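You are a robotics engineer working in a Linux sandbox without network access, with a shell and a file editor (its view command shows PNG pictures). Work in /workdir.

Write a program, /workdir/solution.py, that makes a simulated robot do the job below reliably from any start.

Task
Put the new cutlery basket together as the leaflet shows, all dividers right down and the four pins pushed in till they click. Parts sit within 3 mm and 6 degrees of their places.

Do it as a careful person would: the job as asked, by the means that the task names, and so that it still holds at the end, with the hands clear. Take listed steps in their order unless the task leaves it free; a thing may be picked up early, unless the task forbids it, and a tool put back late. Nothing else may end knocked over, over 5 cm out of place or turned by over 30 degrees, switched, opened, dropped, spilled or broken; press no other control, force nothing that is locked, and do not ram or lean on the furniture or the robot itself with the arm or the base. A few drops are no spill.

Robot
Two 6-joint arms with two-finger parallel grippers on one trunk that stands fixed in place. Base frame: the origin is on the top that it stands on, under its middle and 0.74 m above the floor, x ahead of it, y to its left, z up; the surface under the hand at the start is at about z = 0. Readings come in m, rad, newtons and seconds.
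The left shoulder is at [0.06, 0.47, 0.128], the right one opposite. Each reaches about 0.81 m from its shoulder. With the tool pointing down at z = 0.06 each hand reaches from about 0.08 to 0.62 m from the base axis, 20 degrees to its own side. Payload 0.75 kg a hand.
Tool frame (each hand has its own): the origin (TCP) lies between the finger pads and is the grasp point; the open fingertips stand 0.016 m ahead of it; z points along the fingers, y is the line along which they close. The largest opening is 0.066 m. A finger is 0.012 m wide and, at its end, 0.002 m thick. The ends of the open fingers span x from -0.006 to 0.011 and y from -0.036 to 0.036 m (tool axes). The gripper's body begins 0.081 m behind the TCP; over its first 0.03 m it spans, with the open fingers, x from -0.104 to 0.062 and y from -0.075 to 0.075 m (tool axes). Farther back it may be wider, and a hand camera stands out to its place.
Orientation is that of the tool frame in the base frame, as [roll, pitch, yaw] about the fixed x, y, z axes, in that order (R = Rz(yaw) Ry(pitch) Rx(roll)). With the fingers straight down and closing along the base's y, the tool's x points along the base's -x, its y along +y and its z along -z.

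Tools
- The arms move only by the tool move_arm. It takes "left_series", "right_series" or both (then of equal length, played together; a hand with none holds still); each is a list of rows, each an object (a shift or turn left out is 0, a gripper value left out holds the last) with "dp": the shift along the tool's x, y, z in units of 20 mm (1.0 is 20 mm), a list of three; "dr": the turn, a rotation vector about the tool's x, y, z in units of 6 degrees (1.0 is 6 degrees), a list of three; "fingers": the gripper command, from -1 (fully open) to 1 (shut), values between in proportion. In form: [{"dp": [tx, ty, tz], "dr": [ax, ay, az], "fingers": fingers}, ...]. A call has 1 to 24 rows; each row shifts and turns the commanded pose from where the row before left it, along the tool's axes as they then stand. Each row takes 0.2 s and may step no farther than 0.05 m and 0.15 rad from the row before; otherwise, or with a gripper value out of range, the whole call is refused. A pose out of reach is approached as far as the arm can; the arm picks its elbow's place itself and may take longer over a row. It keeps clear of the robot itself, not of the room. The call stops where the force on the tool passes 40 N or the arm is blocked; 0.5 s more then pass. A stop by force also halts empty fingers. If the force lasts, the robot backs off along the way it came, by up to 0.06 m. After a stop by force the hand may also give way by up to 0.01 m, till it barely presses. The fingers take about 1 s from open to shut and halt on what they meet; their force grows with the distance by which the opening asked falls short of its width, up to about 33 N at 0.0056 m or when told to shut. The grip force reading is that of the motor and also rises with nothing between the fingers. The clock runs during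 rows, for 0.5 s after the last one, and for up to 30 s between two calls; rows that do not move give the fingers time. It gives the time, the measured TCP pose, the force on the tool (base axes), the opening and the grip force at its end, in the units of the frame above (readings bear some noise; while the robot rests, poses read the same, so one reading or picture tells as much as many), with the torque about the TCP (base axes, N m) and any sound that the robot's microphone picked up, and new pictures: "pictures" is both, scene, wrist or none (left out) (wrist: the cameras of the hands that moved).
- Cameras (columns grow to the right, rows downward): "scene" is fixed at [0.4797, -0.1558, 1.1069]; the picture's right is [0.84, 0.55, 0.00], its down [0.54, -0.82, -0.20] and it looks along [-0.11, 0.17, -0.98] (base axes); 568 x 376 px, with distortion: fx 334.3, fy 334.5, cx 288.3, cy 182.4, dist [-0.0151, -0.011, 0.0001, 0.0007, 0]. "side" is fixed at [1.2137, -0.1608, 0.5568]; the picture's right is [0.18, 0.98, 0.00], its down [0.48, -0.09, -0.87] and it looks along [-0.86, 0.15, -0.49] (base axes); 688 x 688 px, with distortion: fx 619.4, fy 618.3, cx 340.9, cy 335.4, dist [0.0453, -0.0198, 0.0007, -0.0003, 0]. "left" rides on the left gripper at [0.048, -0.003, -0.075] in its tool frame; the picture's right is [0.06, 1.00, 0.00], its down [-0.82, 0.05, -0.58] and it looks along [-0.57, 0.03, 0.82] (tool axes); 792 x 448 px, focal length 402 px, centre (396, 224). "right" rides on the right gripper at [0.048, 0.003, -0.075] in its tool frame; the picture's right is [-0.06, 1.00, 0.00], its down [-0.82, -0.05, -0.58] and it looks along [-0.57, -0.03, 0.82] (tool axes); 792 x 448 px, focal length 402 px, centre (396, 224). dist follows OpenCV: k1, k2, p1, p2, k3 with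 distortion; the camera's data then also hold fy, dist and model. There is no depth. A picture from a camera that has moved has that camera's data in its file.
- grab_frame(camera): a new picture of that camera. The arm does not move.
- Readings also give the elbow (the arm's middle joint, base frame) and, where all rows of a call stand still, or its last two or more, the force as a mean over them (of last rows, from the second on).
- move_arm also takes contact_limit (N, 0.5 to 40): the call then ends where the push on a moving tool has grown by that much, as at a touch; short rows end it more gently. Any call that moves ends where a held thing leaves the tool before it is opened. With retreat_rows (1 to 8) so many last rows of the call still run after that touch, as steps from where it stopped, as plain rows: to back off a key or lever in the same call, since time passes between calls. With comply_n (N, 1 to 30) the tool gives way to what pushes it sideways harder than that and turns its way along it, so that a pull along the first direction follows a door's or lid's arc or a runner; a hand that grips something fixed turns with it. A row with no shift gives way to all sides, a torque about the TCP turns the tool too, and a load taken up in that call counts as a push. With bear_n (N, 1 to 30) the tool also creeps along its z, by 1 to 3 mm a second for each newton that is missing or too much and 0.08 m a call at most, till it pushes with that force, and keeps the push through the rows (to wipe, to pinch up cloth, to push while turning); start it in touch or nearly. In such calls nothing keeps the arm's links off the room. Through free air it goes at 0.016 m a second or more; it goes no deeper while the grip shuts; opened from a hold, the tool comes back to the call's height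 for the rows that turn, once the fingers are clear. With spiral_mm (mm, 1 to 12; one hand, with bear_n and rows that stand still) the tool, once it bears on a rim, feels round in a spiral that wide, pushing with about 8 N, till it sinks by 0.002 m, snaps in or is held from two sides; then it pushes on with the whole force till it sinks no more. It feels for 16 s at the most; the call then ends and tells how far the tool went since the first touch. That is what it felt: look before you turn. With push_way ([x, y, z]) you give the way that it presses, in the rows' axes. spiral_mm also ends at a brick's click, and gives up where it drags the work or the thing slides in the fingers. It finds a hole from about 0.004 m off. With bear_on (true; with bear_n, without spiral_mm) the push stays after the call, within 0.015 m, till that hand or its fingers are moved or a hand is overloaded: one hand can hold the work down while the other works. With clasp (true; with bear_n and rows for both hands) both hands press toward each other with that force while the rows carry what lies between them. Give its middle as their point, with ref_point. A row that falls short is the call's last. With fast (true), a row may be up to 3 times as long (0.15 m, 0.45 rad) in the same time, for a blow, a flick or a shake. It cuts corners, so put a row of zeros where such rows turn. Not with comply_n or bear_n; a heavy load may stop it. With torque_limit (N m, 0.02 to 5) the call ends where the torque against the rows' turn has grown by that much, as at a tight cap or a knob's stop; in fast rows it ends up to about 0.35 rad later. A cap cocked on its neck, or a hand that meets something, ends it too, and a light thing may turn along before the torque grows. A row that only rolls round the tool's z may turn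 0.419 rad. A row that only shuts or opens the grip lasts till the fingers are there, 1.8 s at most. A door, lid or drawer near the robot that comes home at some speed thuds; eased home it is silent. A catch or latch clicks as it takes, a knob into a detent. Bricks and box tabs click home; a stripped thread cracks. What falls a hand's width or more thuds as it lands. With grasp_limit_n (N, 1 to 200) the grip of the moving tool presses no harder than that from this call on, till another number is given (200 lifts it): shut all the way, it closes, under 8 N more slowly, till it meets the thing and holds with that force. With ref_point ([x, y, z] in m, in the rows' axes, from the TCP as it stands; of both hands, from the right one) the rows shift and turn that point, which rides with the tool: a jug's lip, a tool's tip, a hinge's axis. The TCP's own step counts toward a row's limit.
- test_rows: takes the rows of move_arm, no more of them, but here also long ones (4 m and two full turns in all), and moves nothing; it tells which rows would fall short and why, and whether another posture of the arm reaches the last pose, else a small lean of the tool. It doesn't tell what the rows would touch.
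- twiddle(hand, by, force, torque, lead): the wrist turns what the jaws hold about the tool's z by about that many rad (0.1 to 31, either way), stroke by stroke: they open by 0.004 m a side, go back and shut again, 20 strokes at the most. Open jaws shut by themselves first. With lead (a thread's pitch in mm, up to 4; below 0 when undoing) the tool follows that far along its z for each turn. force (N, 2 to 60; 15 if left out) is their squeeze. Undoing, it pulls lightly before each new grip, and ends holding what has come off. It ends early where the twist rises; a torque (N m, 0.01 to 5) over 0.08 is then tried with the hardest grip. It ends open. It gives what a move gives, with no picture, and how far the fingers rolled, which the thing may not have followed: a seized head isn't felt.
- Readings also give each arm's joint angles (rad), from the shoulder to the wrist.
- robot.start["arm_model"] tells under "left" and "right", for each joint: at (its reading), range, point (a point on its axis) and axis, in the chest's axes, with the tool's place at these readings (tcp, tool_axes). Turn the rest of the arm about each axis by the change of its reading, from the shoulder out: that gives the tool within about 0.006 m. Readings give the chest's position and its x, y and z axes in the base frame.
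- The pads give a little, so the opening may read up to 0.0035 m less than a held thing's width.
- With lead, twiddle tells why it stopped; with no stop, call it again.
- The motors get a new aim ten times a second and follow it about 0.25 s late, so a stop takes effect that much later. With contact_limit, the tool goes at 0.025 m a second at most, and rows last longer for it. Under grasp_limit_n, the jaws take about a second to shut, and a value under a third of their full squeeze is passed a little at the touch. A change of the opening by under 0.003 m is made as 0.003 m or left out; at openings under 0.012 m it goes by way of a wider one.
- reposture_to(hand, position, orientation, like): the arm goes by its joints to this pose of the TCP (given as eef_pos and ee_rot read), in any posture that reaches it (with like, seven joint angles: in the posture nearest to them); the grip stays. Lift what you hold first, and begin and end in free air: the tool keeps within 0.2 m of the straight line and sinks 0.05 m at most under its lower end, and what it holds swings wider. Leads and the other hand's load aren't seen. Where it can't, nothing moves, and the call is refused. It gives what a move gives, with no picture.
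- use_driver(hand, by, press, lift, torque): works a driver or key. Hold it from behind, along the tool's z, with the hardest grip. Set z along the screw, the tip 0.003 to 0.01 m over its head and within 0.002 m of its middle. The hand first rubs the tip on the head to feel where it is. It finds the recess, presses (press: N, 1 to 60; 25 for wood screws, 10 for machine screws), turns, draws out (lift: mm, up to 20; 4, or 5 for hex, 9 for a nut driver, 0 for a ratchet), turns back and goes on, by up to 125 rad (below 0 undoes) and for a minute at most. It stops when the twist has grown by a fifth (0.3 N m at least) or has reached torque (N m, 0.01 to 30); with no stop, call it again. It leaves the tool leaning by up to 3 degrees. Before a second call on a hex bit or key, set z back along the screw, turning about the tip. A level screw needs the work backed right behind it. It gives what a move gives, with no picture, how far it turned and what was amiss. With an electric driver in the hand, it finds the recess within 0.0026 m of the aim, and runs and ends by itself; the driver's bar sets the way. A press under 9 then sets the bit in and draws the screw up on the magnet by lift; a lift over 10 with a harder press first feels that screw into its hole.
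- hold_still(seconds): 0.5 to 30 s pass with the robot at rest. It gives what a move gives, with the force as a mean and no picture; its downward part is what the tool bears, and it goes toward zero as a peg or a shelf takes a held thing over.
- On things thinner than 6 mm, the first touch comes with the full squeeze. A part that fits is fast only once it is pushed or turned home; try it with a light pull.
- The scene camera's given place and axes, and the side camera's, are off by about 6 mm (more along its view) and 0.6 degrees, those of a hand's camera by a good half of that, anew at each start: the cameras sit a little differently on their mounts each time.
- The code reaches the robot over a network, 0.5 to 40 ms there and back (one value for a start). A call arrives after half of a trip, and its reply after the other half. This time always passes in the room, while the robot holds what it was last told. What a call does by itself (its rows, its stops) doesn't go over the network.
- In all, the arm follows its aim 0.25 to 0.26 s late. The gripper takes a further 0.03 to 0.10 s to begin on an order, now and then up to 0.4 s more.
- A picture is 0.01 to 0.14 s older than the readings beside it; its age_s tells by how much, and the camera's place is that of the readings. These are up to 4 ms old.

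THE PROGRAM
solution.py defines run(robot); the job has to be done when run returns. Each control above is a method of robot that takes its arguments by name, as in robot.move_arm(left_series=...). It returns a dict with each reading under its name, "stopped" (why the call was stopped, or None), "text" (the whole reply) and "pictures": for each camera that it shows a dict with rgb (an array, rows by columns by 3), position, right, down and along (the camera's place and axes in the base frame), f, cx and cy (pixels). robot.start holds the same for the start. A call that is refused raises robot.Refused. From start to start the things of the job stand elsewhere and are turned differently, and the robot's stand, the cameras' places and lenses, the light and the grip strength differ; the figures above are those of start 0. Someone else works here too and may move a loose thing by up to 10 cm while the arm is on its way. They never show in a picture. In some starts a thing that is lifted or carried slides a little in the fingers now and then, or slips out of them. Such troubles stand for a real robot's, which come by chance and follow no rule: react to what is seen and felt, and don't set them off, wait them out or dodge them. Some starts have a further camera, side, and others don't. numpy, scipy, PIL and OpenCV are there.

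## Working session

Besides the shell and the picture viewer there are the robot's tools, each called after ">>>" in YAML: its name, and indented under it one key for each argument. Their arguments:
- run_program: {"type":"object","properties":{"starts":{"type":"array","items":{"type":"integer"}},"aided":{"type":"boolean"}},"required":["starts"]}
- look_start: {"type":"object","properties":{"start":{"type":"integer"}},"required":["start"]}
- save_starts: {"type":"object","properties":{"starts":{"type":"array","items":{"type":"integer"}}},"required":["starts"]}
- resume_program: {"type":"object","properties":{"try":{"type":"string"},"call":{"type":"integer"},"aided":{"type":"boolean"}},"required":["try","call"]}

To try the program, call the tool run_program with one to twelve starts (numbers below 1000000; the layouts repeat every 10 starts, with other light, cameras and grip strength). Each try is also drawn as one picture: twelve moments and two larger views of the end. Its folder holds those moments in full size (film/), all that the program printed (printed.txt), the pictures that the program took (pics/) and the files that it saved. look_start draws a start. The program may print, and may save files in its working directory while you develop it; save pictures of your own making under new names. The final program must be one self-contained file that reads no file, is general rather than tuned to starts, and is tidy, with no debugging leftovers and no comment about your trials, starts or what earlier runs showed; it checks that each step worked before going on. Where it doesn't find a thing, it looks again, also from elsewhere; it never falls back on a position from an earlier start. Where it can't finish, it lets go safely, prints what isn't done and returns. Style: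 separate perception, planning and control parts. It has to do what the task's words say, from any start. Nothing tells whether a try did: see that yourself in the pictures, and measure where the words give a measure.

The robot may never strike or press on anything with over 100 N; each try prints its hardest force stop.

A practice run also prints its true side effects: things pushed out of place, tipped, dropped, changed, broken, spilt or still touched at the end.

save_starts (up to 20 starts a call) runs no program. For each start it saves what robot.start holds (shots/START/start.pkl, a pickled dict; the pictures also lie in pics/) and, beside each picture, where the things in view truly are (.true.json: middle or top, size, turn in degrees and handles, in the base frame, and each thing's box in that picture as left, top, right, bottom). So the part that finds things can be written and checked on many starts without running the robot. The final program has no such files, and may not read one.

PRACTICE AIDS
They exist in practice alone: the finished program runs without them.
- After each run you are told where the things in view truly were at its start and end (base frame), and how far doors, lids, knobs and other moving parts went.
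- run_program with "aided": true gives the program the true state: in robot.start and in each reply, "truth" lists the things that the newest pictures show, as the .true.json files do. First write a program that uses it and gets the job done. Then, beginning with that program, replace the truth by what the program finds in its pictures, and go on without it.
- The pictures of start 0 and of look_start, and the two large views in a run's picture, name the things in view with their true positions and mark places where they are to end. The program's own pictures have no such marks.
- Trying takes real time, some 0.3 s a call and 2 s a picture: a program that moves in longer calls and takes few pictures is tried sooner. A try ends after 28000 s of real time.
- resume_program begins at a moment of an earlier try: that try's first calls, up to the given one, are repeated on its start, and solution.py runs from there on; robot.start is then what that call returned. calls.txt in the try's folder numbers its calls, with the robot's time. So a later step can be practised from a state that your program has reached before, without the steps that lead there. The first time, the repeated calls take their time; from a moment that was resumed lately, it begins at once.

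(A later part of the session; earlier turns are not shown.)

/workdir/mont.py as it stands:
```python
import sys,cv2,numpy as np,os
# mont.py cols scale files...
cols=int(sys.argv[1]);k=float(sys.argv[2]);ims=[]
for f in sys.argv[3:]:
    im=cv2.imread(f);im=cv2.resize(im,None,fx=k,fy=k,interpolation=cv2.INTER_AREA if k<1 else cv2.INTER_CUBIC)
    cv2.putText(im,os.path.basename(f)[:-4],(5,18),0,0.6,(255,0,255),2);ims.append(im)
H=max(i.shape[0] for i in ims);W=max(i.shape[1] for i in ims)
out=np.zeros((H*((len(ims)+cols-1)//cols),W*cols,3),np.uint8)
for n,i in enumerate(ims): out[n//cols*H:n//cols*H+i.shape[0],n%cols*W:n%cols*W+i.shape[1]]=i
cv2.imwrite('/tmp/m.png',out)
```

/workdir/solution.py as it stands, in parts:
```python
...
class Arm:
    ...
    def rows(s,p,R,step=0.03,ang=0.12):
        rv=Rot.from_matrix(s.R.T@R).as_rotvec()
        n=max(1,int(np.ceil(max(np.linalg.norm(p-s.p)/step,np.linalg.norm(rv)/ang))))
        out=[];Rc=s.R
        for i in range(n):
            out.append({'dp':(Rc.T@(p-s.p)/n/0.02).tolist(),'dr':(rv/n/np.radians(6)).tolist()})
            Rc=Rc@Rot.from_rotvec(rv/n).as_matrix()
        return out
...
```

```bash
cd /workdir; cat > dev/base1.py <<'E'
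import numpy as np, cv2, pickle, time
from scipy.spatial.transform import Rotation as Rot
np.set_printoptions(precision=4,suppress=True,linewidth=170)
J6=[0,1,3,4,5,6]
def rotv(v): return Rot.from_rotvec(v).as_matrix()
def vec(R): return Rot.from_matrix(R).as_rotvec()
def Rz(a): return rotv([0,0,np.radians(a)])
def Ry(a): return rotv([0,np.radians(a),0])
def pose(r,h): return np.array(r[h+'_eef_pos']),Rot.from_euler('xyz',r[h+'_ee_rot']).as_matrix()
DOWN=np.diag([-1.,1,-1])
RB=Rz(135);PB=np.array([.35,-.046,0])
def B(x,y,z): return PB+RB@np.array([x,y,z])/1000
def tool(yaw,tilt=0): return RB@Rz(yaw)@Ry(-tilt)@DOWN
class Kin:
    def __init__(s,h):
        s.sg=-1 if h=='left' else 1
        s.S=np.array([.06,-.47*s.sg,.128])
        s.pt=s.S+np.array([[0,0,0],[0,0,0],[.0596,0,.3],[.0596,0,.6],[.0596,0,.6],[.0596,0,.6]])
        z=[0,0,s.sg];y=[0,1,0]
        s.ax=np.array([z,y,y,z,y,z],float);s.tcp=s.S+[.0596,0,.7998]
    def fk(s,q):
        R=np.eye(3);t=np.zeros(3);P=[];A=[]
        for i in range(6):
            P.append(R@s.pt[i]+t);A.append(R@s.ax[i])
            Ri=rotv(s.ax[i]*q[i]);t=t+R@(s.pt[i]-Ri@s.pt[i]);R=R@Ri
        p=R@s.tcp+t;P=np.array(P);A=np.array(A)
        return p,R,np.vstack([np.cross(A,p-P).T,A.T]),P,A
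    def ik(s,p,R):
        w=p-R[:,2]*.1998-s.S;az=np.arctan2(w[1],w[0]);r=np.hypot(w[0],w[1]);d=np.hypot(r,w[2])
        a=np.hypot(.0596,.3);b=.3;o=np.arctan2(.0596,.3)
        c=(d*d-a*a-b*b)/(2*a*b)
        if c>0.999: raise ValueError(f'reach {d}')
        e=np.arccos(c);q1=np.arctan2(r,w[2])-np.arctan2(b*np.sin(e),a+b*np.cos(e))-o;q2=e+o
        W=(rotv([0,0,az])@rotv([0,q1+q2,0])).T@R
        q3,q4,q5=Rot.from_matrix(W).as_euler('ZYZ')
        return np.array([az*s.sg,q1,q2,q3*s.sg,q4,q5*s.sg])
class Arm:
    def __init__(s,robot,h):
        s.r=robot;s.h=h;s.k=Kin(h);s.p,s.R=pose(robot.start,h);s.last=robot.start;s.log=[]
    def row(s,p,R):
        o={'dp':(s.R.T@(p-s.p)/0.02).tolist(),'dr':(vec(s.R.T@R)/np.radians(6)).tolist()};s.p,s.R=p,R;return o
    def send(s,rows,pic=None,**k):
        while rows:
            kw=dict(k)
            if pic and len(rows)<=24: kw['pictures']=pic
            r=s.r.move_arm(**{s.h+'_series':rows[:24]},**kw);rows=rows[24:]
            if 'reach' in r['text'] or r['stopped']: print('!!',r['stopped'],[l for l in r['text'].split('\n') if 'reach' in l])
        s.last=r;s.log.append((s.h,s.k.ik(s.p,s.R),r));return r
    def goq(s,q,pic=None,hold=0,**k):
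        q0=s.k.ik(s.p,s.R);p,R=s.k.fk(q)[:2]
        n=1
        while True:
            P=[s.k.fk(q0+(q-q0)*i/n)[:2] for i in range(n+1)]
            if all(np.linalg.norm(a[0]-b[0])<.03 and np.linalg.norm(vec(a[1].T@b[1]))<.13 for a,b in zip(P,P[1:])): break
            n+=1
        return s.send([s.row(*x) for x in P[1:]]+[{'dp':[0,0,0]}]*hold,pic,**k)
    def go(s,p,R=None,pic=None,**k):
        q=s.k.ik(p,s.R if R is None else R);r=s.goq(q,pic,**k);s.show(r);return r
    def grip(s,f,pic=None,**k): return s.send([{'fingers':f}],pic,**k)
    def show(s,r):
        qc=s.k.ik(s.p,s.R);q=s.k.ik(*pose(r,s.h))
        print(s.h,'t',r['t'],'qc',qc,'qc-q',np.round((qc-q)*1000,1),'F',r[s.h+'_force'])
E
cat > dev/e2.py <<'E'
LP=[((150,-60,200),180,10),((40,0,170),180,15),((90,0,105),180,0),((90,0,105),90,0),((90,0,105),270,0),((100,0,110),20,0),((135,-105,105),180,0),((135,-105,105),135,30),((135,-105,130),45,0),((90,-165,135),180,10),((90,-165,135),180,45),((30,-165,170),180,40),((200,-100,150),180,0),((300,-30,200),180,0),((300,-30,110),180,0),((200,-160,70),180,0),((200,-160,70),135,35),((260,-78,90),135,30),((300,-30,160),90,0),((150,30,180),135,20),((30,40,180),100,50),((30,40,200),110,50),((200,-30,200),135,0),((350,-150,200),180,0)]
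RP=[((-250,200,330),270,20),((-250,20,200),270,15),((-230,-30,120),270,15),((-230,-30,120),330,15),((-230,0,120),210,15),((-340,-10,130),270,25),((-340,50,130),220,25),((-200,50,170),270,10),((0,30,170),270,10),((0,-30,110),270,10),((0,0,110),0,0),((0,0,110),180,0),((-130,100,110),270,0),((-130,100,120),180,0),((-130,-100,130),270,30),((0,60,150),270,0)]
def run(robot):
    L=Arm(robot,'left');R=Arm(robot,'right')
    for p,y,t in LP:
        L.go(B(*p),tool(y,t),pic='wrist')
    for f in (0,0.5,0.88,1,-1): L.grip(f,pic='wrist')
    def sweep(A):
        q=A.k.ik(A.p,A.R)
        for d in [1]*10+[-1]*20+[1]*10:
            q=q+d*np.array([.003,.004,.005,.004,.004,.004]);A.goq(q,hold=0)
    sweep(L)
    for p,y,t in RP:
        R.go(B(*p),tool(y,t),pic='wrist')
    for f in (0,0.5,0.88,1,-1): R.grip(f,pic='wrist')
    sweep(R)
    pickle.dump(L.log+R.log,open('log.pkl','wb'))
E
cat dev/base1.py dev/e2.py > solution.py; python3 -c "
from solution import *
for h,P in (('left',LP),('right',RP)):
  k=Kin(h)
  for p,y,t in P:
    try: q=k.ik(B(*p),tool(y,t)); print(p,y,t,q,np.abs(k.fk(q)[0]-B(*p)).max()<1e-6)
    except ValueError as e: print(p,y,t,e)
"
```

```text
(150, -60, 200) 180 10 [ 1.0389  0.1324  1.5076 -0.0448  1.3328  0.2604] True
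(40, 0, 170) 180 15 [ 1.1079  0.5353  1.0109 -0.0842  1.3473  0.3309] True
(90, 0, 105) 180 0 [ 1.1068  0.558   1.1672 -0.      1.4164  0.3214] True
(90, 0, 105) 90 0 [ 1.1068  0.558   1.1672 -0.      1.4164 -1.2494] True
(90, 0, 105) 270 0 [ 1.1068  0.558   1.1672 -0.      1.4164  1.8922] True
(100, 0, 110) 20 0 [ 1.1132  0.5184  1.2172 -0.      1.4059 -2.4647] True
(135, -105, 105) 180 0 [0.9107 0.3232 1.5479 0.     1.2705 0.1254] True
(135, -105, 105) 135 30 [ 0.742   0.1334  1.9206  0.5436  0.7933 -1.158 ] True
(135, -105, 130) 45 0 [ 0.9107  0.3013  1.4947 -0.      1.3456 -2.2308] True
(90, -165, 135) 180 10 [ 0.7737  0.3229  1.4555  0.0022  1.1887 -0.0123] True
(90, -165, 135) 180 45 [ 0.7701  0.0601  2.0251  0.0405  0.2713 -0.0498] True
(30, -165, 170) 180 40 [ 0.7728  0.2203  1.6366  0.0147  0.5866 -0.0219] True
(200, -100, 150) 180 0 [ 0.9457  0.0807  1.7338 -0.      1.327   0.1603] True
(300, -30, 200) 180 0 [ 1.2336 -0.1913  1.8759 -0.      1.457   0.4482] True
(300, -30, 110) 180 0 [ 1.2336 -0.1114  2.1045 -0.      1.1485  0.4482] True
(200, -160, 70) 180 0 [ 0.7849  0.1617  1.9124 -0.      1.0675 -0.0005] True
(200, -160, 70) 135 35 [ 0.5113  0.0338  2.2321  0.839   0.7374 -1.6595] True
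(260, -78, 90) 135 30 [ 0.832  -0.2194  2.3957  0.5911  0.6487 -1.159 ] True
(300, -30, 160) 90 0 [ 1.2336 -0.1674  1.9873 -0.      1.3218 -1.1226] True
(150, 30, 180) 135 20 [ 1.1492  0.1426  1.5914  0.1583  1.0921 -0.4723] True
(30, 40, 180) 100 50 [ 0.8807  0.5958  1.0901  0.8762  1.2905 -1.4851] True
(30, 40, 200) 110 50 [ 0.8997  0.4869  1.2069  0.855   1.1388 -1.3587] True
(200, -30, 200) 135 0 [ 1.1229  0.1118  1.5247  0.      1.5051 -0.4479] True
(350, -150, 200) 180 0 [ 0.83   -0.4571  2.107   0.      1.4917  0.0446] True
(-250, 200, 330) 270 20 [ 0.2046 -0.2127  1.5     0.1888  1.5592 -0.5549] True
(-250, 20, 200) 270 15 [ 0.4413  0.3551  1.201   0.0898  1.3394 -0.3539] True
(-230, -30, 120) 270 15 [ 0.5125  0.5372  1.1749  0.0756  1.178  -0.2931] True
(-230, -30, 120) 330 15 [ 0.4454  0.7058  0.8806  0.2578  1.5084 -1.3973] True
(-230, 0, 120) 210 15 [ 0.5987  0.4833  1.2649 -0.2099  1.2275  0.915 ] True
(-340, -10, 130) 270 25 [ 0.2675  0.514   1.2203  0.2457  1.0358 -0.6038] True
(-340, 50, 130) 220 25 [ 0.3619  0.3205  1.5301 -0.2352  0.9069  0.5585] True
(-200, 50, 170) 270 10 [ 0.54    0.262   1.4276  0.044   1.2829 -0.2544] True
(0, 30, 170) 270 10 [ 0.9974  0.322   1.3388 -0.0378  1.3103  0.2186] True
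(0, -30, 110) 270 10 [ 0.9726  0.5697  1.1407 -0.034   1.2599  0.1948] True
(0, 0, 110) 0 0 [ 0.9709  0.5868  1.101   0.      1.4538 -1.3853] True
(0, 0, 110) 180 0 [ 0.9709  0.5868  1.101  -0.      1.4538  1.7563] True
(-130, 100, 110) 270 0 [ 0.6986  0.2176  1.6869  0.      1.2371 -0.0868] True
(-130, 100, 120) 180 0 [ 0.6986  0.2073  1.6665 -0.      1.2678  1.484 ] True
(-130, -100, 130) 270 30 [ 0.7157  0.5605  1.1689  0.0448  0.8902 -0.0886] True
(0, 60, 150) 270 0 [0.9952 0.3451 1.3606 0.     1.4359 0.2099] True
```

>>> run_program:
  starts: [1]

```text
start 1: the program ran to its end; ended at 177 s after 133 calls; force stops 0; side effects: none; picture: runs/003_start1/film.png
truly, at the start (base frame, m): long divider middle [0.506, -0.159, 0.037], turned -135.0 degrees; long divider middle [0.535, -0.189, 0.037], turned -135.0 degrees; long divider middle [0.565, -0.219, 0.037], turned -135.0 degrees; short divider middle [0.595, -0.248, 0.037], turned -135.0 degrees; short divider middle [0.624, -0.278, 0.037], turned -135.0 degrees; short divider middle [0.654, -0.308, 0.037], turned -135.0 degrees; basket rim middle [0.161, 0.186, 0.022], turned -135.0 degrees; corner post middle [0.221, 0.193, 0.037], turned 135.0 degrees; corner post middle [0.154, 0.126, 0.037], turned 135.0 degrees; corner post middle [0.167, 0.246, 0.037], turned 135.0 degrees; corner post middle [0.1, 0.179, 0.037], turned 135.0 degrees; locking pin middle [0.53, 0.007, 0.056], turned 135.0 degrees; locking pin middle [0.488, 0.049, 0.056], turned 135.0 degrees; locking pin middle [0.445, 0.092, 0.056], turned 135.0 degrees; locking pin middle [0.403, 0.134, 0.056], turned 135.0 degrees; basket bottom middle [0.35, -0.046, 0.042], turned 135.0 degrees
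truly, at the end (base frame, m): long divider middle [0.505, -0.159, 0.037], turned -135.0 degrees; long divider middle [0.535, -0.189, 0.037], turned -135.0 degrees; long divider middle [0.565, -0.219, 0.037], turned -135.0 degrees; short divider middle [0.595, -0.248, 0.037], turned -135.0 degrees; short divider middle [0.624, -0.278, 0.037], turned -135.0 degrees; short divider middle [0.654, -0.308, 0.037], turned -135.0 degrees; basket rim middle [0.161, 0.184, 0.022], turned -136.0 degrees; corner post middle [0.221, 0.192, 0.037], turned 139.0 degrees; corner post middle [0.154, 0.126, 0.037], turned 135.0 degrees; corner post middle [0.167, 0.246, 0.037], turned 135.0 degrees; corner post middle [0.1, 0.179, 0.037], turned 135.0 degrees; locking pin middle [0.53, 0.007, 0.056], turned 135.0 degrees; locking pin middle [0.488, 0.049, 0.056], turned 135.0 degrees; locking pin middle [0.445, 0.092, 0.056], turned 135.0 degrees; locking pin middle [0.403, 0.134, 0.056], turned 135.0 degrees; basket bottom middle [0.35, -0.046, 0.042], turned 135.0 degrees
 1.1  12.3 -23.4  11.8   7.7  -2.4] F [-8.5, 9.4, -1.5]
left t 57.9 qc [ 0.8997  0.4869  1.2069  0.855   1.1388 -1.3587] qc-q [  6.6 -20.3  -0.7   0.2  -5.6  11.6] F [9.4, -11.3, 0.0]
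left t 60.2 qc [ 1.1229  0.1118  1.5247  0.      1.5051 -0.4479] qc-q [ 8.4 -9.6  2.  -3.7  2.5 10.4] F [4.7, -9.4, 1.0]
left t 62.2 qc [ 0.83   -0.4571  2.107  -0.      1.4917  0.0446] qc-q [-10.3   6.4  -5.4  -1.3   6.    4. ] F [3.0, -4.3, 2.9]
right t 100.6 qc [ 0.2046 -0.2127  1.5     0.1888  1.5592 -0.5549] qc-q [ -5.2 -13.4  -3.   20.5  -1.8   4.7] F [6.1, 0.2, 2.9]
right t 103.0 qc [ 0.4413  0.3551  1.201   0.0898  1.3394 -0.3539] qc-q [-5.9 -5.  -6.6 20.2 -7.5 -1.2] F [-10.8, -5.7, -4.2]
right t 104.3 qc [ 0.5125  0.5372  1.1749  0.0756  1.178  -0.2931] qc-q [  0.6  -5.6 -12.5  19.2  -3.2   3.5] F [-11.5, -7.3, -1.6]
right t 106.7 qc [ 0.4454  0.7058  0.8806  0.2578  1.5084 -1.3973] qc-q [-4.8 -6.2 -5.7 23.5 -2.5 -6.3] F [-16.0, -6.5, -1.6]
right t 110.8 qc [ 0.5987  0.4833  1.2649 -0.2099  1.2275  0.915 ] qc-q [  1.5 -32.6   5.9  14.1  -7.7   1.5] F [13.7, 8.5, 0.6]
right t 113.2 qc [ 0.2675  0.514   1.2203  0.2457  1.0358 -0.6038] qc-q [ -5.8   1.2 -23.1  25.4   8.4 -13.6] F [-12.1, -3.8, -0.6]
right t 115.3 qc [ 0.3619  0.3205  1.5301 -0.2352  0.9069  0.5585] qc-q [  1.9 -28.7   1.1  13.4   0.3   4.6] F [13.0, 4.3, -0.2]
right t 117.5 qc [ 0.54    0.262   1.4276  0.044   1.2829 -0.2544] qc-q [ -4.7 -24.2 -17.9  23.    4.7 -18.4] F [1.6, 0.4, -4.2]
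right t 119.4 qc [ 0.9974  0.322   1.3388 -0.0378  1.3103  0.2186] qc-q [ -0.8  -9.7 -31.1  17.   14.2   2.2] F [-4.6, -8.5, -2.4]
right t 120.6 qc [ 0.9726  0.5697  1.1407 -0.034   1.2599  0.1948] qc-q [ -2.3  -3.  -39.8  22.2  10.5  -7.5] F [-7.5, -11.6, -2.4]
right t 123.7 qc [ 0.9709  0.5868  1.101  -0.      1.4538 -1.3853] qc-q [ -3.2 -11.7 -20.3  20.9   2.7 -12.9] F [-8.9, -11.7, -2.4]
right t 129.8 qc [ 0.9709  0.5868  1.101  -0.      1.4538  1.7563] qc-q [ -3.2 -19.4  -8.7  20.9   2.5   4.5] F [0.3, 0.5, 0.6]
right t 133.0 qc [ 0.6986  0.2176  1.6869  0.      1.2371 -0.0868] qc-q [-10.1 -24.   -2.1  22.8  -0.4 -22.4] F [7.3, 8.0, 0.9]
right t 136.1 qc [ 0.6986  0.2073  1.6665 -0.      1.2678  1.484 ] qc-q [ -6.1 -27.1 -13.4  20.5   2.5  -2.2] F [-0.5, 0.1, -4.8]
right t 139.4 qc [ 0.7157  0.5605  1.1689  0.0448  0.8902 -0.0886] qc-q [  2.8  -5.9 -21.6  27.7  -0.3 -11.2] F [-10.3, -9.0, -1.7]
right t 141.5 qc [0.9952 0.3451 1.3606 0.     1.4359 0.2099] qc-q [  0.7 -36.9   7.2  17.2   0.6   1.6] F [8.0, 10.3, 0.9]
```

```bash
cd /workdir/runs; ls; cd 003*; cut -c1-170 printed.txt; ls pics | grep png | tr '\n' ' '
```

```text
002_start1
003_start1
left t 2.2 qc [ 1.0389  0.1324  1.5076 -0.0448  1.3328  0.2604] qc-q [ 2.1 -7.7  8.9  1.2 -7.2 -6.8] F [4.7, -7.1, 2.8]
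left t 3.7 qc [ 1.1079  0.5353  1.0109 -0.0842  1.3473  0.3309] qc-q [  7.8  12.  -23.    2.4   3.1   6.3] F [-6.1, 11.8, -2.3]
left t 4.9 qc [1.1068 0.558  1.1672 0.     1.4164 0.3214] qc-q [ 6.6  4.  11.2 10.5 -1.8 -0.8] F [0.8, 0.3, 1.2]
left t 8.0 qc [ 1.1068  0.558   1.1672  0.      1.4164 -1.2494] qc-q [  3.   -0.5   2.9   7.2  -3.2 -15.7] F [-2.8, 4.8, 0.1]
left t 14.1 qc [ 1.1068  0.558   1.1672 -0.      1.4164  1.8922] qc-q [ 2.   0.6 -0.1  3.7 -5.5  6.2] F [-4.9, 11.3, -2.5]
left t 22.1 qc [ 1.1132  0.5184  1.2172  0.      1.4059 -2.4647] qc-q [  5.  -22.    5.1   6.7  -2.8 -14.3] F [6.0, -13.2, -0.5]
left t 27.0 qc [0.9107 0.3232 1.5479 0.     1.2705 0.1254] qc-q [ -3.  -23.3  12.4  -0.6  -7.1   5.4] F [6.8, -10.4, -0.2]
left t 29.4 qc [ 0.742   0.1334  1.9206  0.5436  0.7933 -1.158 ] qc-q [ -3.5 -12.6   3.9   4.1  -2.6  -3. ] F [6.8, -7.5, -1.6]
left t 32.8 qc [ 0.9107  0.3013  1.4947 -0.      1.3456 -2.2308] qc-q [  5.    9.1 -19.   -2.2  12.8  -8.5] F [-5.3, 7.7, -0.5]
left t 37.1 qc [ 0.7737  0.3229  1.4555  0.0022  1.1887 -0.0123] qc-q [ -6.7   7.9 -14.   -2.7   0.5   6.5] F [-6.9, 6.9, -1.0]
left t 38.7 qc [ 0.7701  0.0601  2.0251  0.0405  0.2713 -0.0498] qc-q [ -6.5 -15.7   3.8   8.4  -5.3 -14.7] F [5.6, -7.0, -1.3]
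left t 39.8 qc [ 0.7728  0.2203  1.6366  0.0147  0.5866 -0.0219] qc-q [ -2.2  13.7 -32.4  -0.6  18.5   1.4] F [-6.6, 5.7, -1.2]
left t 41.8 qc [ 0.9457  0.0807  1.7338 -0.      1.327   0.1603] qc-q [  5.1  -1.6 -10.   -0.3  13.7   3.3] F [6.6, -6.9, -0.5]
left t 43.3 qc [ 1.2336 -0.1913  1.8759 -0.      1.457   0.4482] qc-q [-2.2 -0.6 -9.1  6.3 14.5 -4.8] F [3.3, -6.5, 1.9]
left t 44.6 qc [ 1.2336 -0.1114  2.1045  0.      1.1485  0.4482] qc-q [ -2.4  20.5 -13.6   6.6   9.   -6.9] F [0.6, 0.0, 2.2]
left t 46.6 qc [ 0.7849  0.1617  1.9124  0.      1.0675 -0.0005] qc-q [  1.4  18.5 -25.8  -0.5   9.4  -3.1] F [-5.4, 4.8, 0.1]
left t 49.2 qc [ 0.5113  0.0338  2.2321  0.839   0.7374 -1.6595] qc-q [-6.8 -8.9 -2.2 -4.3  2.8  0.5] F [6.2, -4.6, -2.7]
left t 50.5 qc [ 0.832  -0.2194  2.3957  0.5911  0.6487 -1.159 ] qc-q [  6.7  -1.5 -14.2 -23.2  10.7  34.7] F [6.3, -3.9, -1.5]
left t 52.9 qc [ 1.2336 -0.1674  1.9873  0.      1.3218 -1.1226] qc-q [  4.6   8.4 -17.2   2.6   9.4   0.3] F [-0.4, 6.6, -1.9]
left t 54.8 qc [ 1.1492  0.1426  1.5914  0.1583  1.0921 -0.4723] qc-q [-10.8  25.3 -37.    7.1   6.1   5.9] F [-3.9, 7.3, -1.3]
left t 57.0 qc [ 0.8807  0.5958  1.0901  0.8762  1.2905 -1.4851] qc-q [  1.1  12.3 -23.4  11.8   7.7  -2.4] F [-8.5, 9.4, -1.5]
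left t 57.9 qc [ 0.8997  0.4869  1.2069  0.855   1.1388 -1.3587] qc-q [  6.6 -20.3  -0.7   0.2  -5.6  11.6] F [9.4, -11.3, 0.0]
left t 60.2 qc [ 1.1229  0.1118  1.5247  0.      1.5051 -0.4479] qc-q [ 8.4 -9.6  2.  -3.7  2.5 10.4] F [4.7, -9.4, 1.0]
left t 62.2 qc [ 0.83   -0.4571  2.107  -0.      1.4917  0.0446] qc-q [-10.3   6.4  -5.4  -1.3   6.    4. ] F [3.0, -4.3, 2.9]
right t 100.6 qc [ 0.2046 -0.2127  1.5     0.1888  1.5592 -0.5549] qc-q [ -5.2 -13.4  -3.   20.5  -1.8   4.7] F [6.1, 0.2, 2.9]
right t 103.0 qc [ 0.4413  0.3551  1.201   0.0898  1.3394 -0.3539] qc-q [-5.9 -5.  -6.6 20.2 -7.5 -1.2] F [-10.8, -5.7, -4.2]
right t 104.3 qc [ 0.5125  0.5372  1.1749  0.0756  1.178  -0.2931] qc-q [  0.6  -5.6 -12.5  19.2  -3.2   3.5] F [-11.5, -7.3, -1.6]
right t 106.7 qc [ 0.4454  0.7058  0.8806  0.2578  1.5084 -1.3973] qc-q [-4.8 -6.2 -5.7 23.5 -2.5 -6.3] F [-16.0, -6.5, -1.6]
right t 110.8 qc [ 0.5987  0.4833  1.2649 -0.2099  1.2275  0.915 ] qc-q [  1.5 -32.6   5.9  14.1  -7.7   1.5] F [13.7, 8.5, 0.6]
right t 113.2 qc [ 0.2675  0.514   1.2203  0.2457  1.0358 -0.6038] qc-q [ -5.8   1.2 -23.1  25.4   8.4 -13.6] F [-12.1, -3.8, -0.6]
right t 115.3 qc [ 0.3619  0.3205  1.5301 -0.2352  0.9069  0.5585] qc-q [  1.9 -28.7   1.1  13.4   0.3   4.6] F [13.0, 4.3, -0.2]
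right t 117.5 qc [ 0.54    0.262   1.4276  0.044   1.2829 -0.2544] qc-q [ -4.7 -24.2 -17.9  23.    4.7 -18.4] F [1.6, 0.4, -4.2]
right t 119.4 qc [ 0.9974  0.322   1.3388 -0.0378  1.3103  0.2186] qc-q [ -0.8  -9.7 -31.1  17.   14.2   2.2] F [-4.6, -8.5, -2.4]
right t 120.6 qc [ 0.9726  0.5697  1.1407 -0.034   1.2599  0.1948] qc-q [ -2.3  -3.  -39.8  22.2  10.5  -7.5] F [-7.5, -11.6, -2.4]
right t 123.7 qc [ 0.9709  0.5868  1.101  -0.      1.4538 -1.3853] qc-q [ -3.2 -11.7 -20.3  20.9   2.7 -12.9] F [-8.9, -11.7, -2.4]
right t 129.8 qc [ 0.9709  0.5868  1.101  -0.      1.4538  1.7563] qc-q [ -3.2 -19.4  -8.7  20.9   2.5   4.5] F [0.3, 0.5, 0.6]
right t 133.0 qc [ 0.6986  0.2176  1.6869  0.      1.2371 -0.0868] qc-q [-10.1 -24.   -2.1  22.8  -0.4 -22.4] F [7.3, 8.0, 0.9]
right t 136.1 qc [ 0.6986  0.2073  1.6665 -0.      1.2678  1.484 ] qc-q [ -6.1 -27.1 -13.4  20.5   2.5  -2.2] F [-0.5, 0.1, -4.8]
right t 139.4 qc [ 0.7157  0.5605  1.1689  0.0448  0.8902 -0.0886] qc-q [  2.8  -5.9 -21.6  27.7  -0.3 -11.2] F [-10.3, -9.0, -1.7]
right t 141.5 qc [0.9952 0.3451 1.3606 0.     1.4359 0.2099] qc-q [  0.7 -36.9   7.2  17.2   0.6   1.6] F [8.0, 10.3, 0.9]
000_left.png 000_right.png 000_scene.png 000_side.png 001_left.png 002_left.png 003_left.png 004_left.png 008_left.png 011_left.png 012_left.png 014_left.png 015_left.png 017_left.png 018_left.png 020_left.png 021_left.png 022_left.png 023_left.png 025_left.png 026_left.png 027_left.png 029_left.png 030_left.png 031_left.png 033_left.png 034_left.png 035_left.png 037_left.png 038_left.png 039_left.png 040_left.png 041_left.png 088_right.png 090_right.png 091_right.png 092_right.png 094_right.png 095_right.png 097_right.png 098_right.png 099_right.png 101_right.png 102_right.png 105_right.png 106_right.png 107_right.png 109_right.png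 110_right.png 111_right.png 112_right.png 114_right.png 115_right.png 116_right.png 
```

```bash
cd /workdir; python3 -c "
import sys;sys.path.insert(0,'dev')
from base1 import *
log=pickle.load(open('runs/003_start1/log.pkl','rb'))
for h in ('left','right'):
  k=Kin(h);L=[x for x in log if x[0]==h][-41:]
  for _,qc,r in L[::2]:
    q=k.ik(*pose(r,h));J=k.fk(q)[2]
    print(np.round((qc-L[0][1])*1000).astype(int),np.round((qc-q)*1000).astype(int),np.round(-J.T@np.r_[r[h+'_force'],r[h+'_moment']],2),r[h+'_force'],r[h+'_moment'])
"
```

```text
[0 0 0 0 0 0] [ -2  11 -12  -1   8   1] [-0.08 -0.03  1.79 -0.16  1.   -0.08] [3.2, -4.6, 2.2] [0.08, 0.08, 0.08]
[ 6  8 10  8  8  8] [ 1 15 -6  2  9 -1] [0.22 0.73 1.22 0.4  0.3  0.14] [1.8, 0.5, 3.0] [-0.06, -0.14, -0.14]
[12 16 20 16 16 16] [ 3 19 -8  4 13  2] [0.18 0.78 1.25 0.31 0.27 0.09] [1.4, 0.3, 3.2] [-0.07, -0.14, -0.09]
[18 24 30 24 24 24] [ 5 20 -9  3 11  7] [0.33 0.7  0.8  0.51 0.06 0.12] [1.4, 1.7, 2.5] [-0.07, -0.16, -0.12]
[24 32 40 32 32 32] [-1 18 -8  5 12  0] [ 0.2   0.57  0.46  0.33 -0.04  0.08] [0.5, 1.5, 1.8] [-0.08, -0.14, -0.08]
[30 40 50 40 40 40] [ 3 19 -6  5 11  7] [0.17 0.45 0.69 0.32 0.17 0.08] [1.2, 0.5, 1.7] [-0.04, -0.14, -0.08]
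[24 32 40 32 32 32] [ -3   9 -16  -3   5  -1] [-0.14 -0.39  0.08 -0.35  0.24 -0.11] [0.2, -2.2, -0.8] [0.05, 0.15, 0.11]
[18 24 30 24 24 24] [ -6   6 -18   0   5  -7] [-0.15 -0.74 -0.98 -0.2   0.11 -0.  ] [-0.5, -0.6, -3.7] [-0.06, 0.03, 0.01]
[12 16 20 16 16 16] [ -6   7 -21  -4   9  -7] [-0.14 -0.67 -0.49 -0.33  0.18 -0.11] [-0.1, -1.7, -2.4] [0.01, 0.13, 0.11]
[ 6  8 10  8  8  8] [ -4   1 -15  -5   2  -8] [-0.21 -0.93 -0.95 -0.36  0.07 -0.13] [-0.6, -1.7, -3.5] [0.07, 0.12, 0.13]
[0 0 0 0 0 0] [ -4   1 -18   0   7  -2] [-0.02 -0.97 -1.09 -0.1  -0.03  0.  ] [0.3, -0.5, -3.6] [0.06, 0.16, 0.0]
[ -6  -8 -10  -8  -8  -8] [  1   4 -20  -6   7   1] [-0.26 -1.14 -1.08 -0.33  0.17 -0.12] [-0.3, -2.2, -4.3] [0.08, 0.05, 0.12]
[-12 -16 -20 -16 -16 -16] [ -5   0 -15  -4   5  -9] [-0.32 -0.84 -0.77 -0.44  0.08 -0.15] [-0.8, -2.2, -2.9] [0.07, 0.08, 0.15]
[-18 -24 -30 -24 -24 -24] [  3   1 -17  -5   4   6] [-0.06 -0.98 -0.72 -0.12  0.16  0.01] [1.1, -1.4, -3.0] [0.06, 0.16, -0.01]
[-24 -32 -40 -32 -32 -32] [  1   4 -19  -6   5   3] [-0.26 -1.01 -1.24 -0.4   0.1  -0.11] [-0.7, -1.5, -4.5] [-0.1, 0.0, 0.1]
[-30 -40 -50 -40 -40 -40] [ -1   5 -18  -5   3  -3] [-0.2  -1.06 -1.31 -0.43 -0.02 -0.16] [-0.7, -1.4, -4.3] [-0.06, 0.09, 0.15]
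[-24 -32 -40 -32 -32 -32] [  4  14 -10  -3   7   5] [0.14 0.4  1.28 0.25 0.62 0.04] [2.2, -1.1, 2.2] [-0.02, -0.13, -0.03]
[-18 -24 -30 -24 -24 -24] [ 7 14 -8  1 14 10] [0.24 0.59 0.87 0.41 0.18 0.13] [1.3, 0.9, 2.3] [0.0, -0.12, -0.12]
[-12 -16 -20 -16 -16 -16] [ 9 17 -9 -1 13  8] [0.09 0.7  1.15 0.24 0.18 0.1 ] [1.0, 0.2, 3.2] [0.02, -0.06, -0.1]
[ -6  -8 -10  -8  -8  -8] [  2  17 -10   5  14   6] [0.52 0.61 1.43 0.71 0.41 0.14] [3.4, 0.7, 3.3] [0.06, -0.09, -0.14]
[0 0 0 0 0 0] [ 4 11 -7  1 17  8] [0.42 0.69 0.91 0.63 0.16 0.14] [1.9, 1.7, 2.5] [-0.03, -0.18, -0.14]
[0 0 0 0 0 0] [  1 -32  -2  18   2   0] [-0.2   0.11  3.61  0.    2.7  -0.01] [7.4, 12.0, 0.7] [-0.13, 0.01, -0.01]
[ 6  8 10  8  8  8] [  2 -25   4  22  -4  -2] [0.14 1.05 2.55 0.19 1.43 0.08] [4.5, 6.0, 2.5] [-0.07, -0.03, 0.08]
[12 16 20 16 16 16] [  3 -16   2  21   0  -4] [0.24 1.26 1.65 0.22 0.67 0.15] [2.5, 2.3, 2.7] [0.04, -0.04, 0.15]
[18 24 30 24 24 24] [ 1 -8 -3 21  2 -3] [0.25 1.15 1.16 0.26 0.36 0.13] [1.6, 0.9, 2.4] [0.04, -0.09, 0.14]
[24 32 40 32 32 32] [ 0 -9 -4 20  6 -3] [0.15 1.44 0.88 0.12 0.02 0.11] [0.4, -0.5, 3.0] [0.12, -0.05, 0.11]
[30 40 50 40 40 40] [ -2 -11  -5  23   4  -4] [0.21 1.17 1.05 0.19 0.2  0.12] [1.3, 0.7, 2.6] [0.01, -0.03, 0.12]
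[24 32 40 32 32 32] [ -8 -21 -15  18   0 -16] [-0.11 -0.73 -1.65 -0.15 -0.98 -0.05] [-2.6, -3.6, -1.2] [-0.08, 0.13, -0.06]
[18 24 30 24 24 24] [ -7 -28 -17  17   3 -12] [-0.64 -1.86 -2.33 -0.39 -0.78 -0.11] [-3.9, -3.1, -4.2] [0.06, 0.0, -0.11]
[12 16 20 16 16 16] [-10 -35 -14  22   1 -12] [ 0.04 -1.6   0.02 -0.07  0.74 -0.06] [2.1, 3.5, -3.4] [-0.09, 0.11, -0.07]
[ 6  8 10  8  8  8] [ -9 -36 -13  22   4 -15] [-0.42 -0.89  1.01 -0.27  1.19 -0.07] [2.4, 5.8, -1.9] [-0.03, 0.08, -0.07]
[0 0 0 0 0 0] [-12 -35 -20  23   2 -17] [-0.04 -2.12 -0.96 -0.13  0.27 -0.1 ] [0.6, 1.5, -4.5] [-0.06, 0.08, -0.1]
[ -6  -8 -10  -8  -8  -8] [ -8 -35 -17  19   1  -9] [-0.42 -1.89 -1.16 -0.33  0.1  -0.1 ] [-0.9, 0.7, -4.3] [0.09, 0.02, -0.1]
[-12 -16 -20 -16 -16 -16] [ -9 -35 -22  18   1 -13] [-0.39 -2.19 -1.2  -0.32  0.12 -0.12] [-0.4, 1.4, -4.6] [-0.03, 0.09, -0.12]
[-18 -24 -30 -24 -24 -24] [-11 -35 -22  21   4 -10] [-0.07 -2.38 -1.27 -0.22  0.1  -0.12] [0.4, 1.3, -4.8] [-0.06, 0.15, -0.12]
[-24 -32 -40 -32 -32 -32] [ -8 -36 -16  15  -1 -13] [ 0.1  -2.43 -1.42 -0.13  0.1  -0.11] [0.4, 0.6, -5.2] [0.05, 0.05, -0.11]
[-30 -40 -50 -40 -40 -40] [-10 -35 -17  18   1 -10] [-0.41 -2.48 -1.49 -0.38  0.13 -0.1 ] [-0.6, 1.0, -5.5] [0.16, 0.02, -0.09]
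[-24 -32 -40 -32 -32 -32] [ -3 -24  -9  20   7  -2] [0.18 0.42 2.64 0.27 1.87 0.07] [5.9, 7.4, 1.7] [-0.09, -0.06, 0.06]
[-18 -24 -30 -24 -24 -24] [  0 -17 -10  22   6  -1] [0.29 0.97 2.33 0.29 1.34 0.12] [4.6, 5.0, 2.6] [-0.05, -0.02, 0.12]
[-12 -16 -20 -16 -16 -16] [ -1 -10  -8  21   9   0] [0.04 1.05 1.37 0.16 0.6  0.08] [1.7, 2.0, 2.3] [0.01, -0.09, 0.08]
[ -6  -8 -10  -8  -8  -8] [ -2 -10  -7  21   2  -6] [ 0.21  1.01  0.03  0.24 -0.4   0.11] [-0.9, -2.6, 1.8] [0.06, -0.14, 0.11]
[0 0 0 0 0 0] [-3 -9 -8 22  9 -3] [0.39 1.08 0.61 0.27 0.01 0.09] [0.6, -1.0, 2.1] [0.07, -0.1, 0.09]
```

```bash
cd /workdir/runs/003_start1/pics; python3 /workdir/mont.py 2 1 012_left.png 014_left.png 018_left.png 023_left.png 025_left.png 026_left.png 033_left.png 039_left.png
```

```text
(no output)
```

View /tmp/m.png

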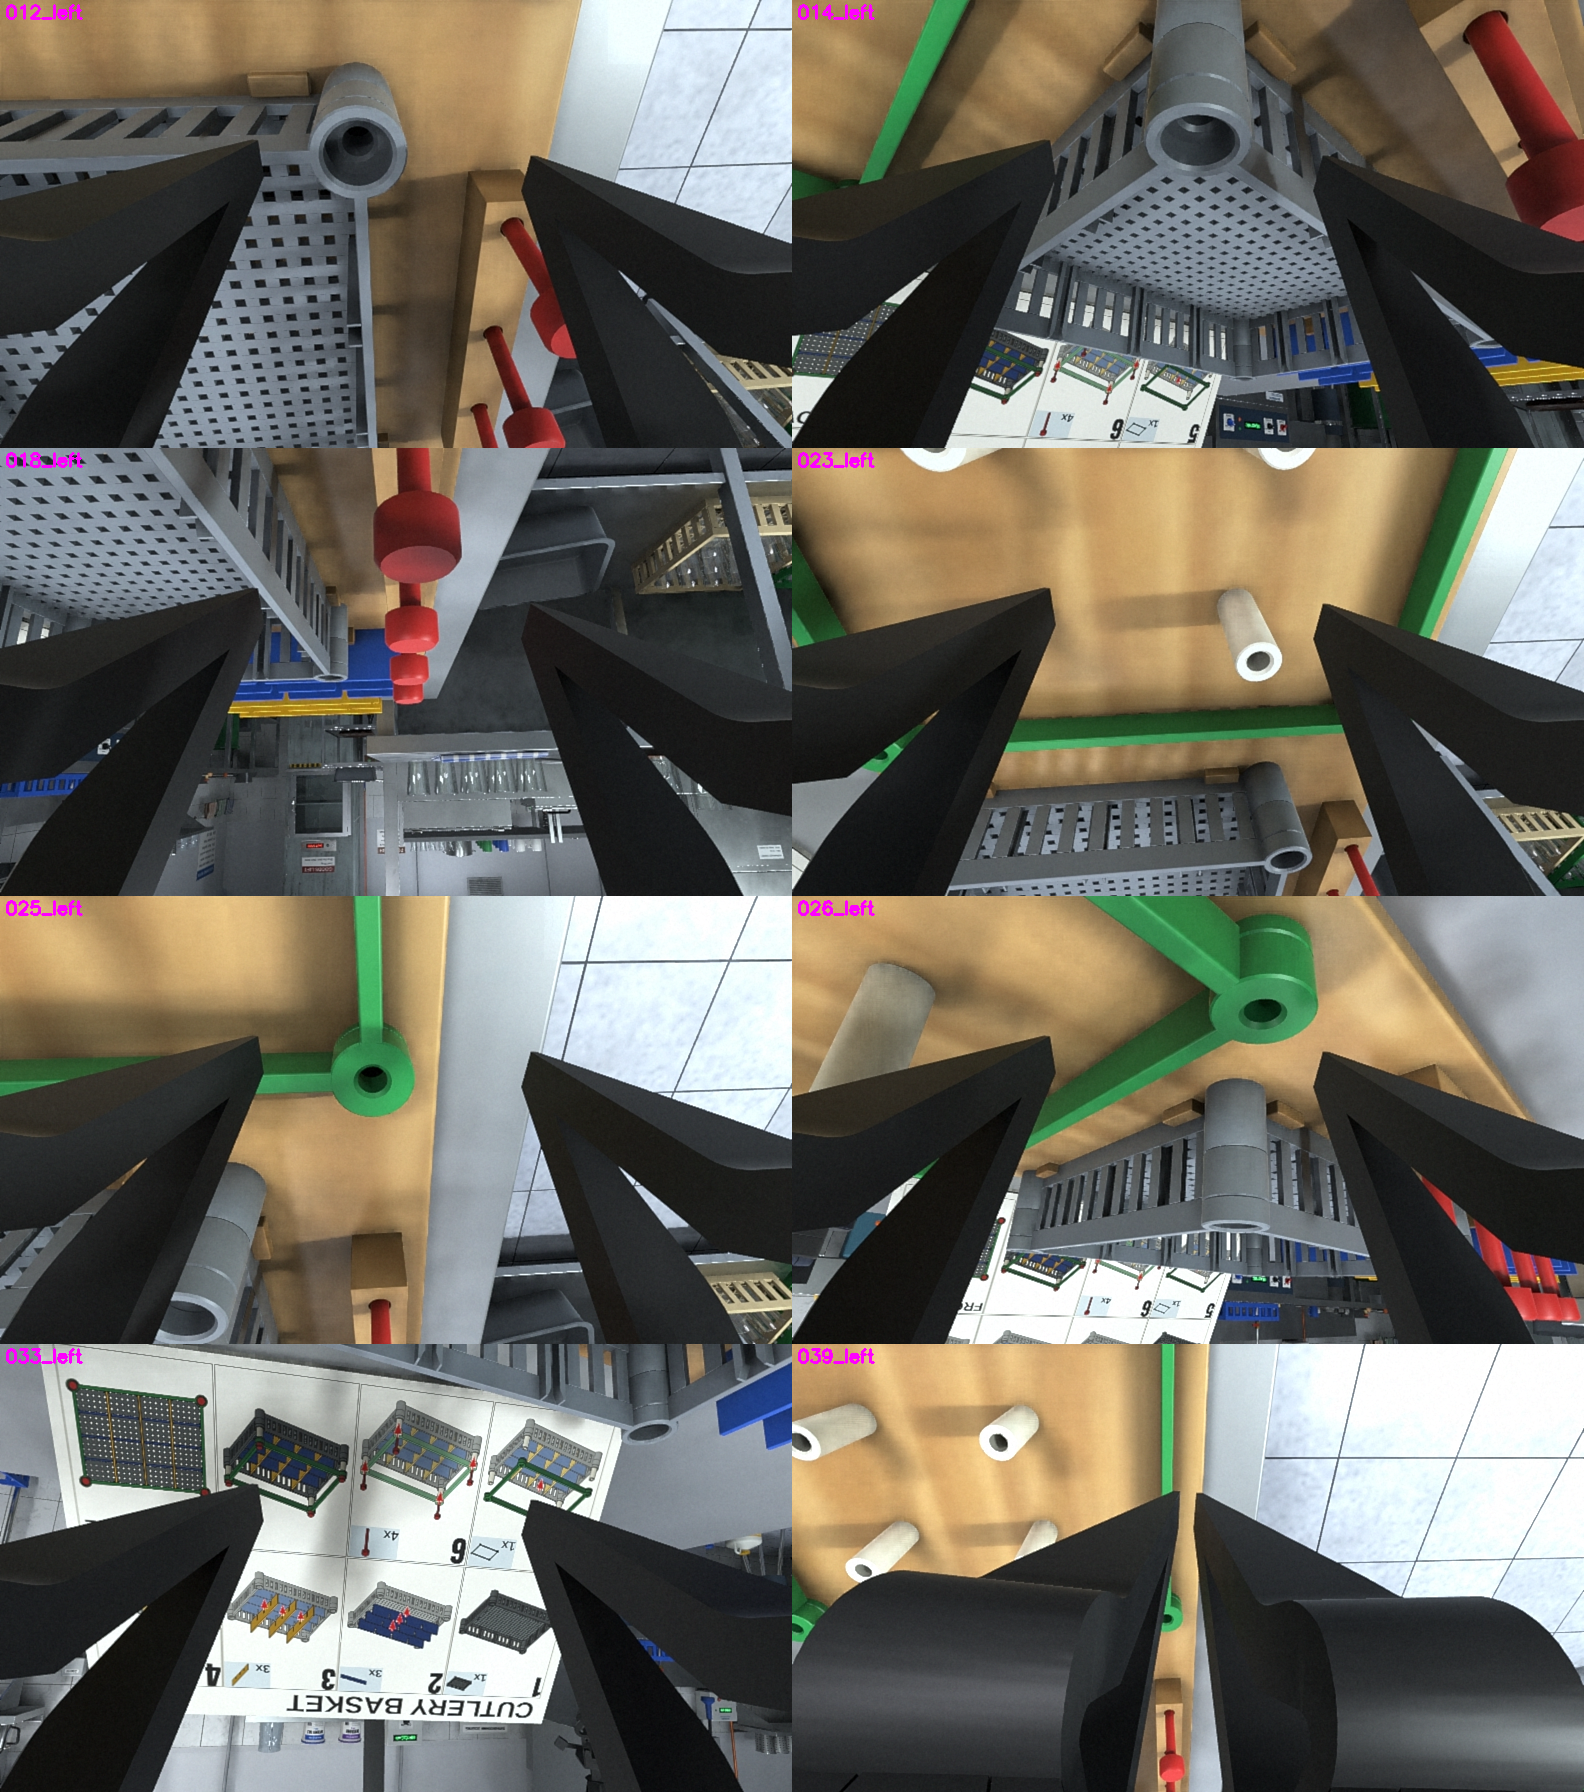

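```bash
cd /workdir; cat > dev/geo.py <<'E'
import sys;sys.path.insert(0,'/workdir/dev')
from base1 import *
from scipy.optimize import least_squares
class Cam:
    # pose in B frame, mm
    def __init__(s,pic):
        s.img=pic['rgb'];s.f=pic['f'];s.c=np.array([pic['cx'],pic['cy']])
        s.p=RB.T@(np.array(pic['position'])-PB)*1000
        s.R=Rot.from_matrix(RB.T@np.array([pic['right'],pic['down'],pic['along']]).T).as_matrix()
    def proj(s,X):
        x=(np.asarray(X,float)-s.p)@s.R
        return x[...,:2]/x[...,2:]*s.f+s.c
    def ray(s,uv):
        uv=np.asarray(uv,float);d=np.concatenate([(uv-s.c)/s.f,np.ones(uv.shape[:-1]+(1,))],-1)@s.R.T
        return d
    def plane(s,uv,z,ax=2):
        d=s.ray(uv);return s.p+d*((z-s.p[ax])/d[...,ax])[...,None]
    def moved(s,x):
        import copy;o=copy.copy(s);o.p=s.p+x[:3];o.R=rotv(x[3:6])@s.R;return o
def ortho(c,z,x0,x1,y0,y1,k=3):
    X,Y=np.meshgrid(np.arange(x0,x1,1/k),np.arange(y1,y0,-1/k))
    uv=c.proj(np.stack([X,Y,np.full_like(X,z)],-1)).astype(np.float32)
    return cv2.remap(c.img,uv[...,0],uv[...,1],cv2.INTER_CUBIC)
def holes(img):
    g=cv2.GaussianBlur(img.astype(np.float32).mean(2),(0,0),.6)
    bg=cv2.morphologyEx(g,cv2.MORPH_CLOSE,np.ones((21,21),np.uint8));bg=cv2.GaussianBlur(bg,(0,0),2)
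    m=((g<.62*bg)&(bg>35)).astype(np.uint8)
    n,l,st,ce=cv2.connectedComponentsWithStats(m,connectivity=4)
    ok=(st[:,4]>8)&(st[:,2]<26)&(st[:,3]<26)&(st[:,4]>.45*st[:,2]*st[:,3])&(st[:,0]>0)&(st[:,1]>0)&(st[:,0]+st[:,2]<img.shape[1])&(st[:,1]+st[:,3]<img.shape[0])
    return ce[ok],st[ok]
def load(run):
    log=pickle.load(open(f'/workdir/runs/{run}/log.pkl','rb'))
    return [(h,r,Cam(r['pictures'][h])) for h,qc,r in log if r.get('pictures') and h in r['pictures']]
def show(ims,cols=1):
    H=max(i.shape[0] for i in ims);W=max(i.shape[1] for i in ims)
    out=np.zeros((H*((len(ims)+cols-1)//cols),W*cols,3),np.uint8)
    for n,i in enumerate(ims): out[n//cols*H:n//cols*H+i.shape[0],n%cols*W:n%cols*W+i.shape[1]]=i
    cv2.imwrite('/tmp/m.png',out[...,::-1])
E
python3 -c "
import sys;sys.path.insert(0,'dev')
from geo import *
D=load('003_start1')
ims=[]
for i in (0,1,37,39):
    h,r,c=D[i];o=ortho(c,15,-160,160,-130,130,2.4)
    ce,st=holes(c.img);P=c.plane(ce,15)
    for p in P: cv2.circle(o,(int((p[0]+160)*2.4),int((130-p[1])*2.4)),2,(255,0,0),-1)
    ims.append(o)
show(ims,2)
"
```

```text
(no output)
```

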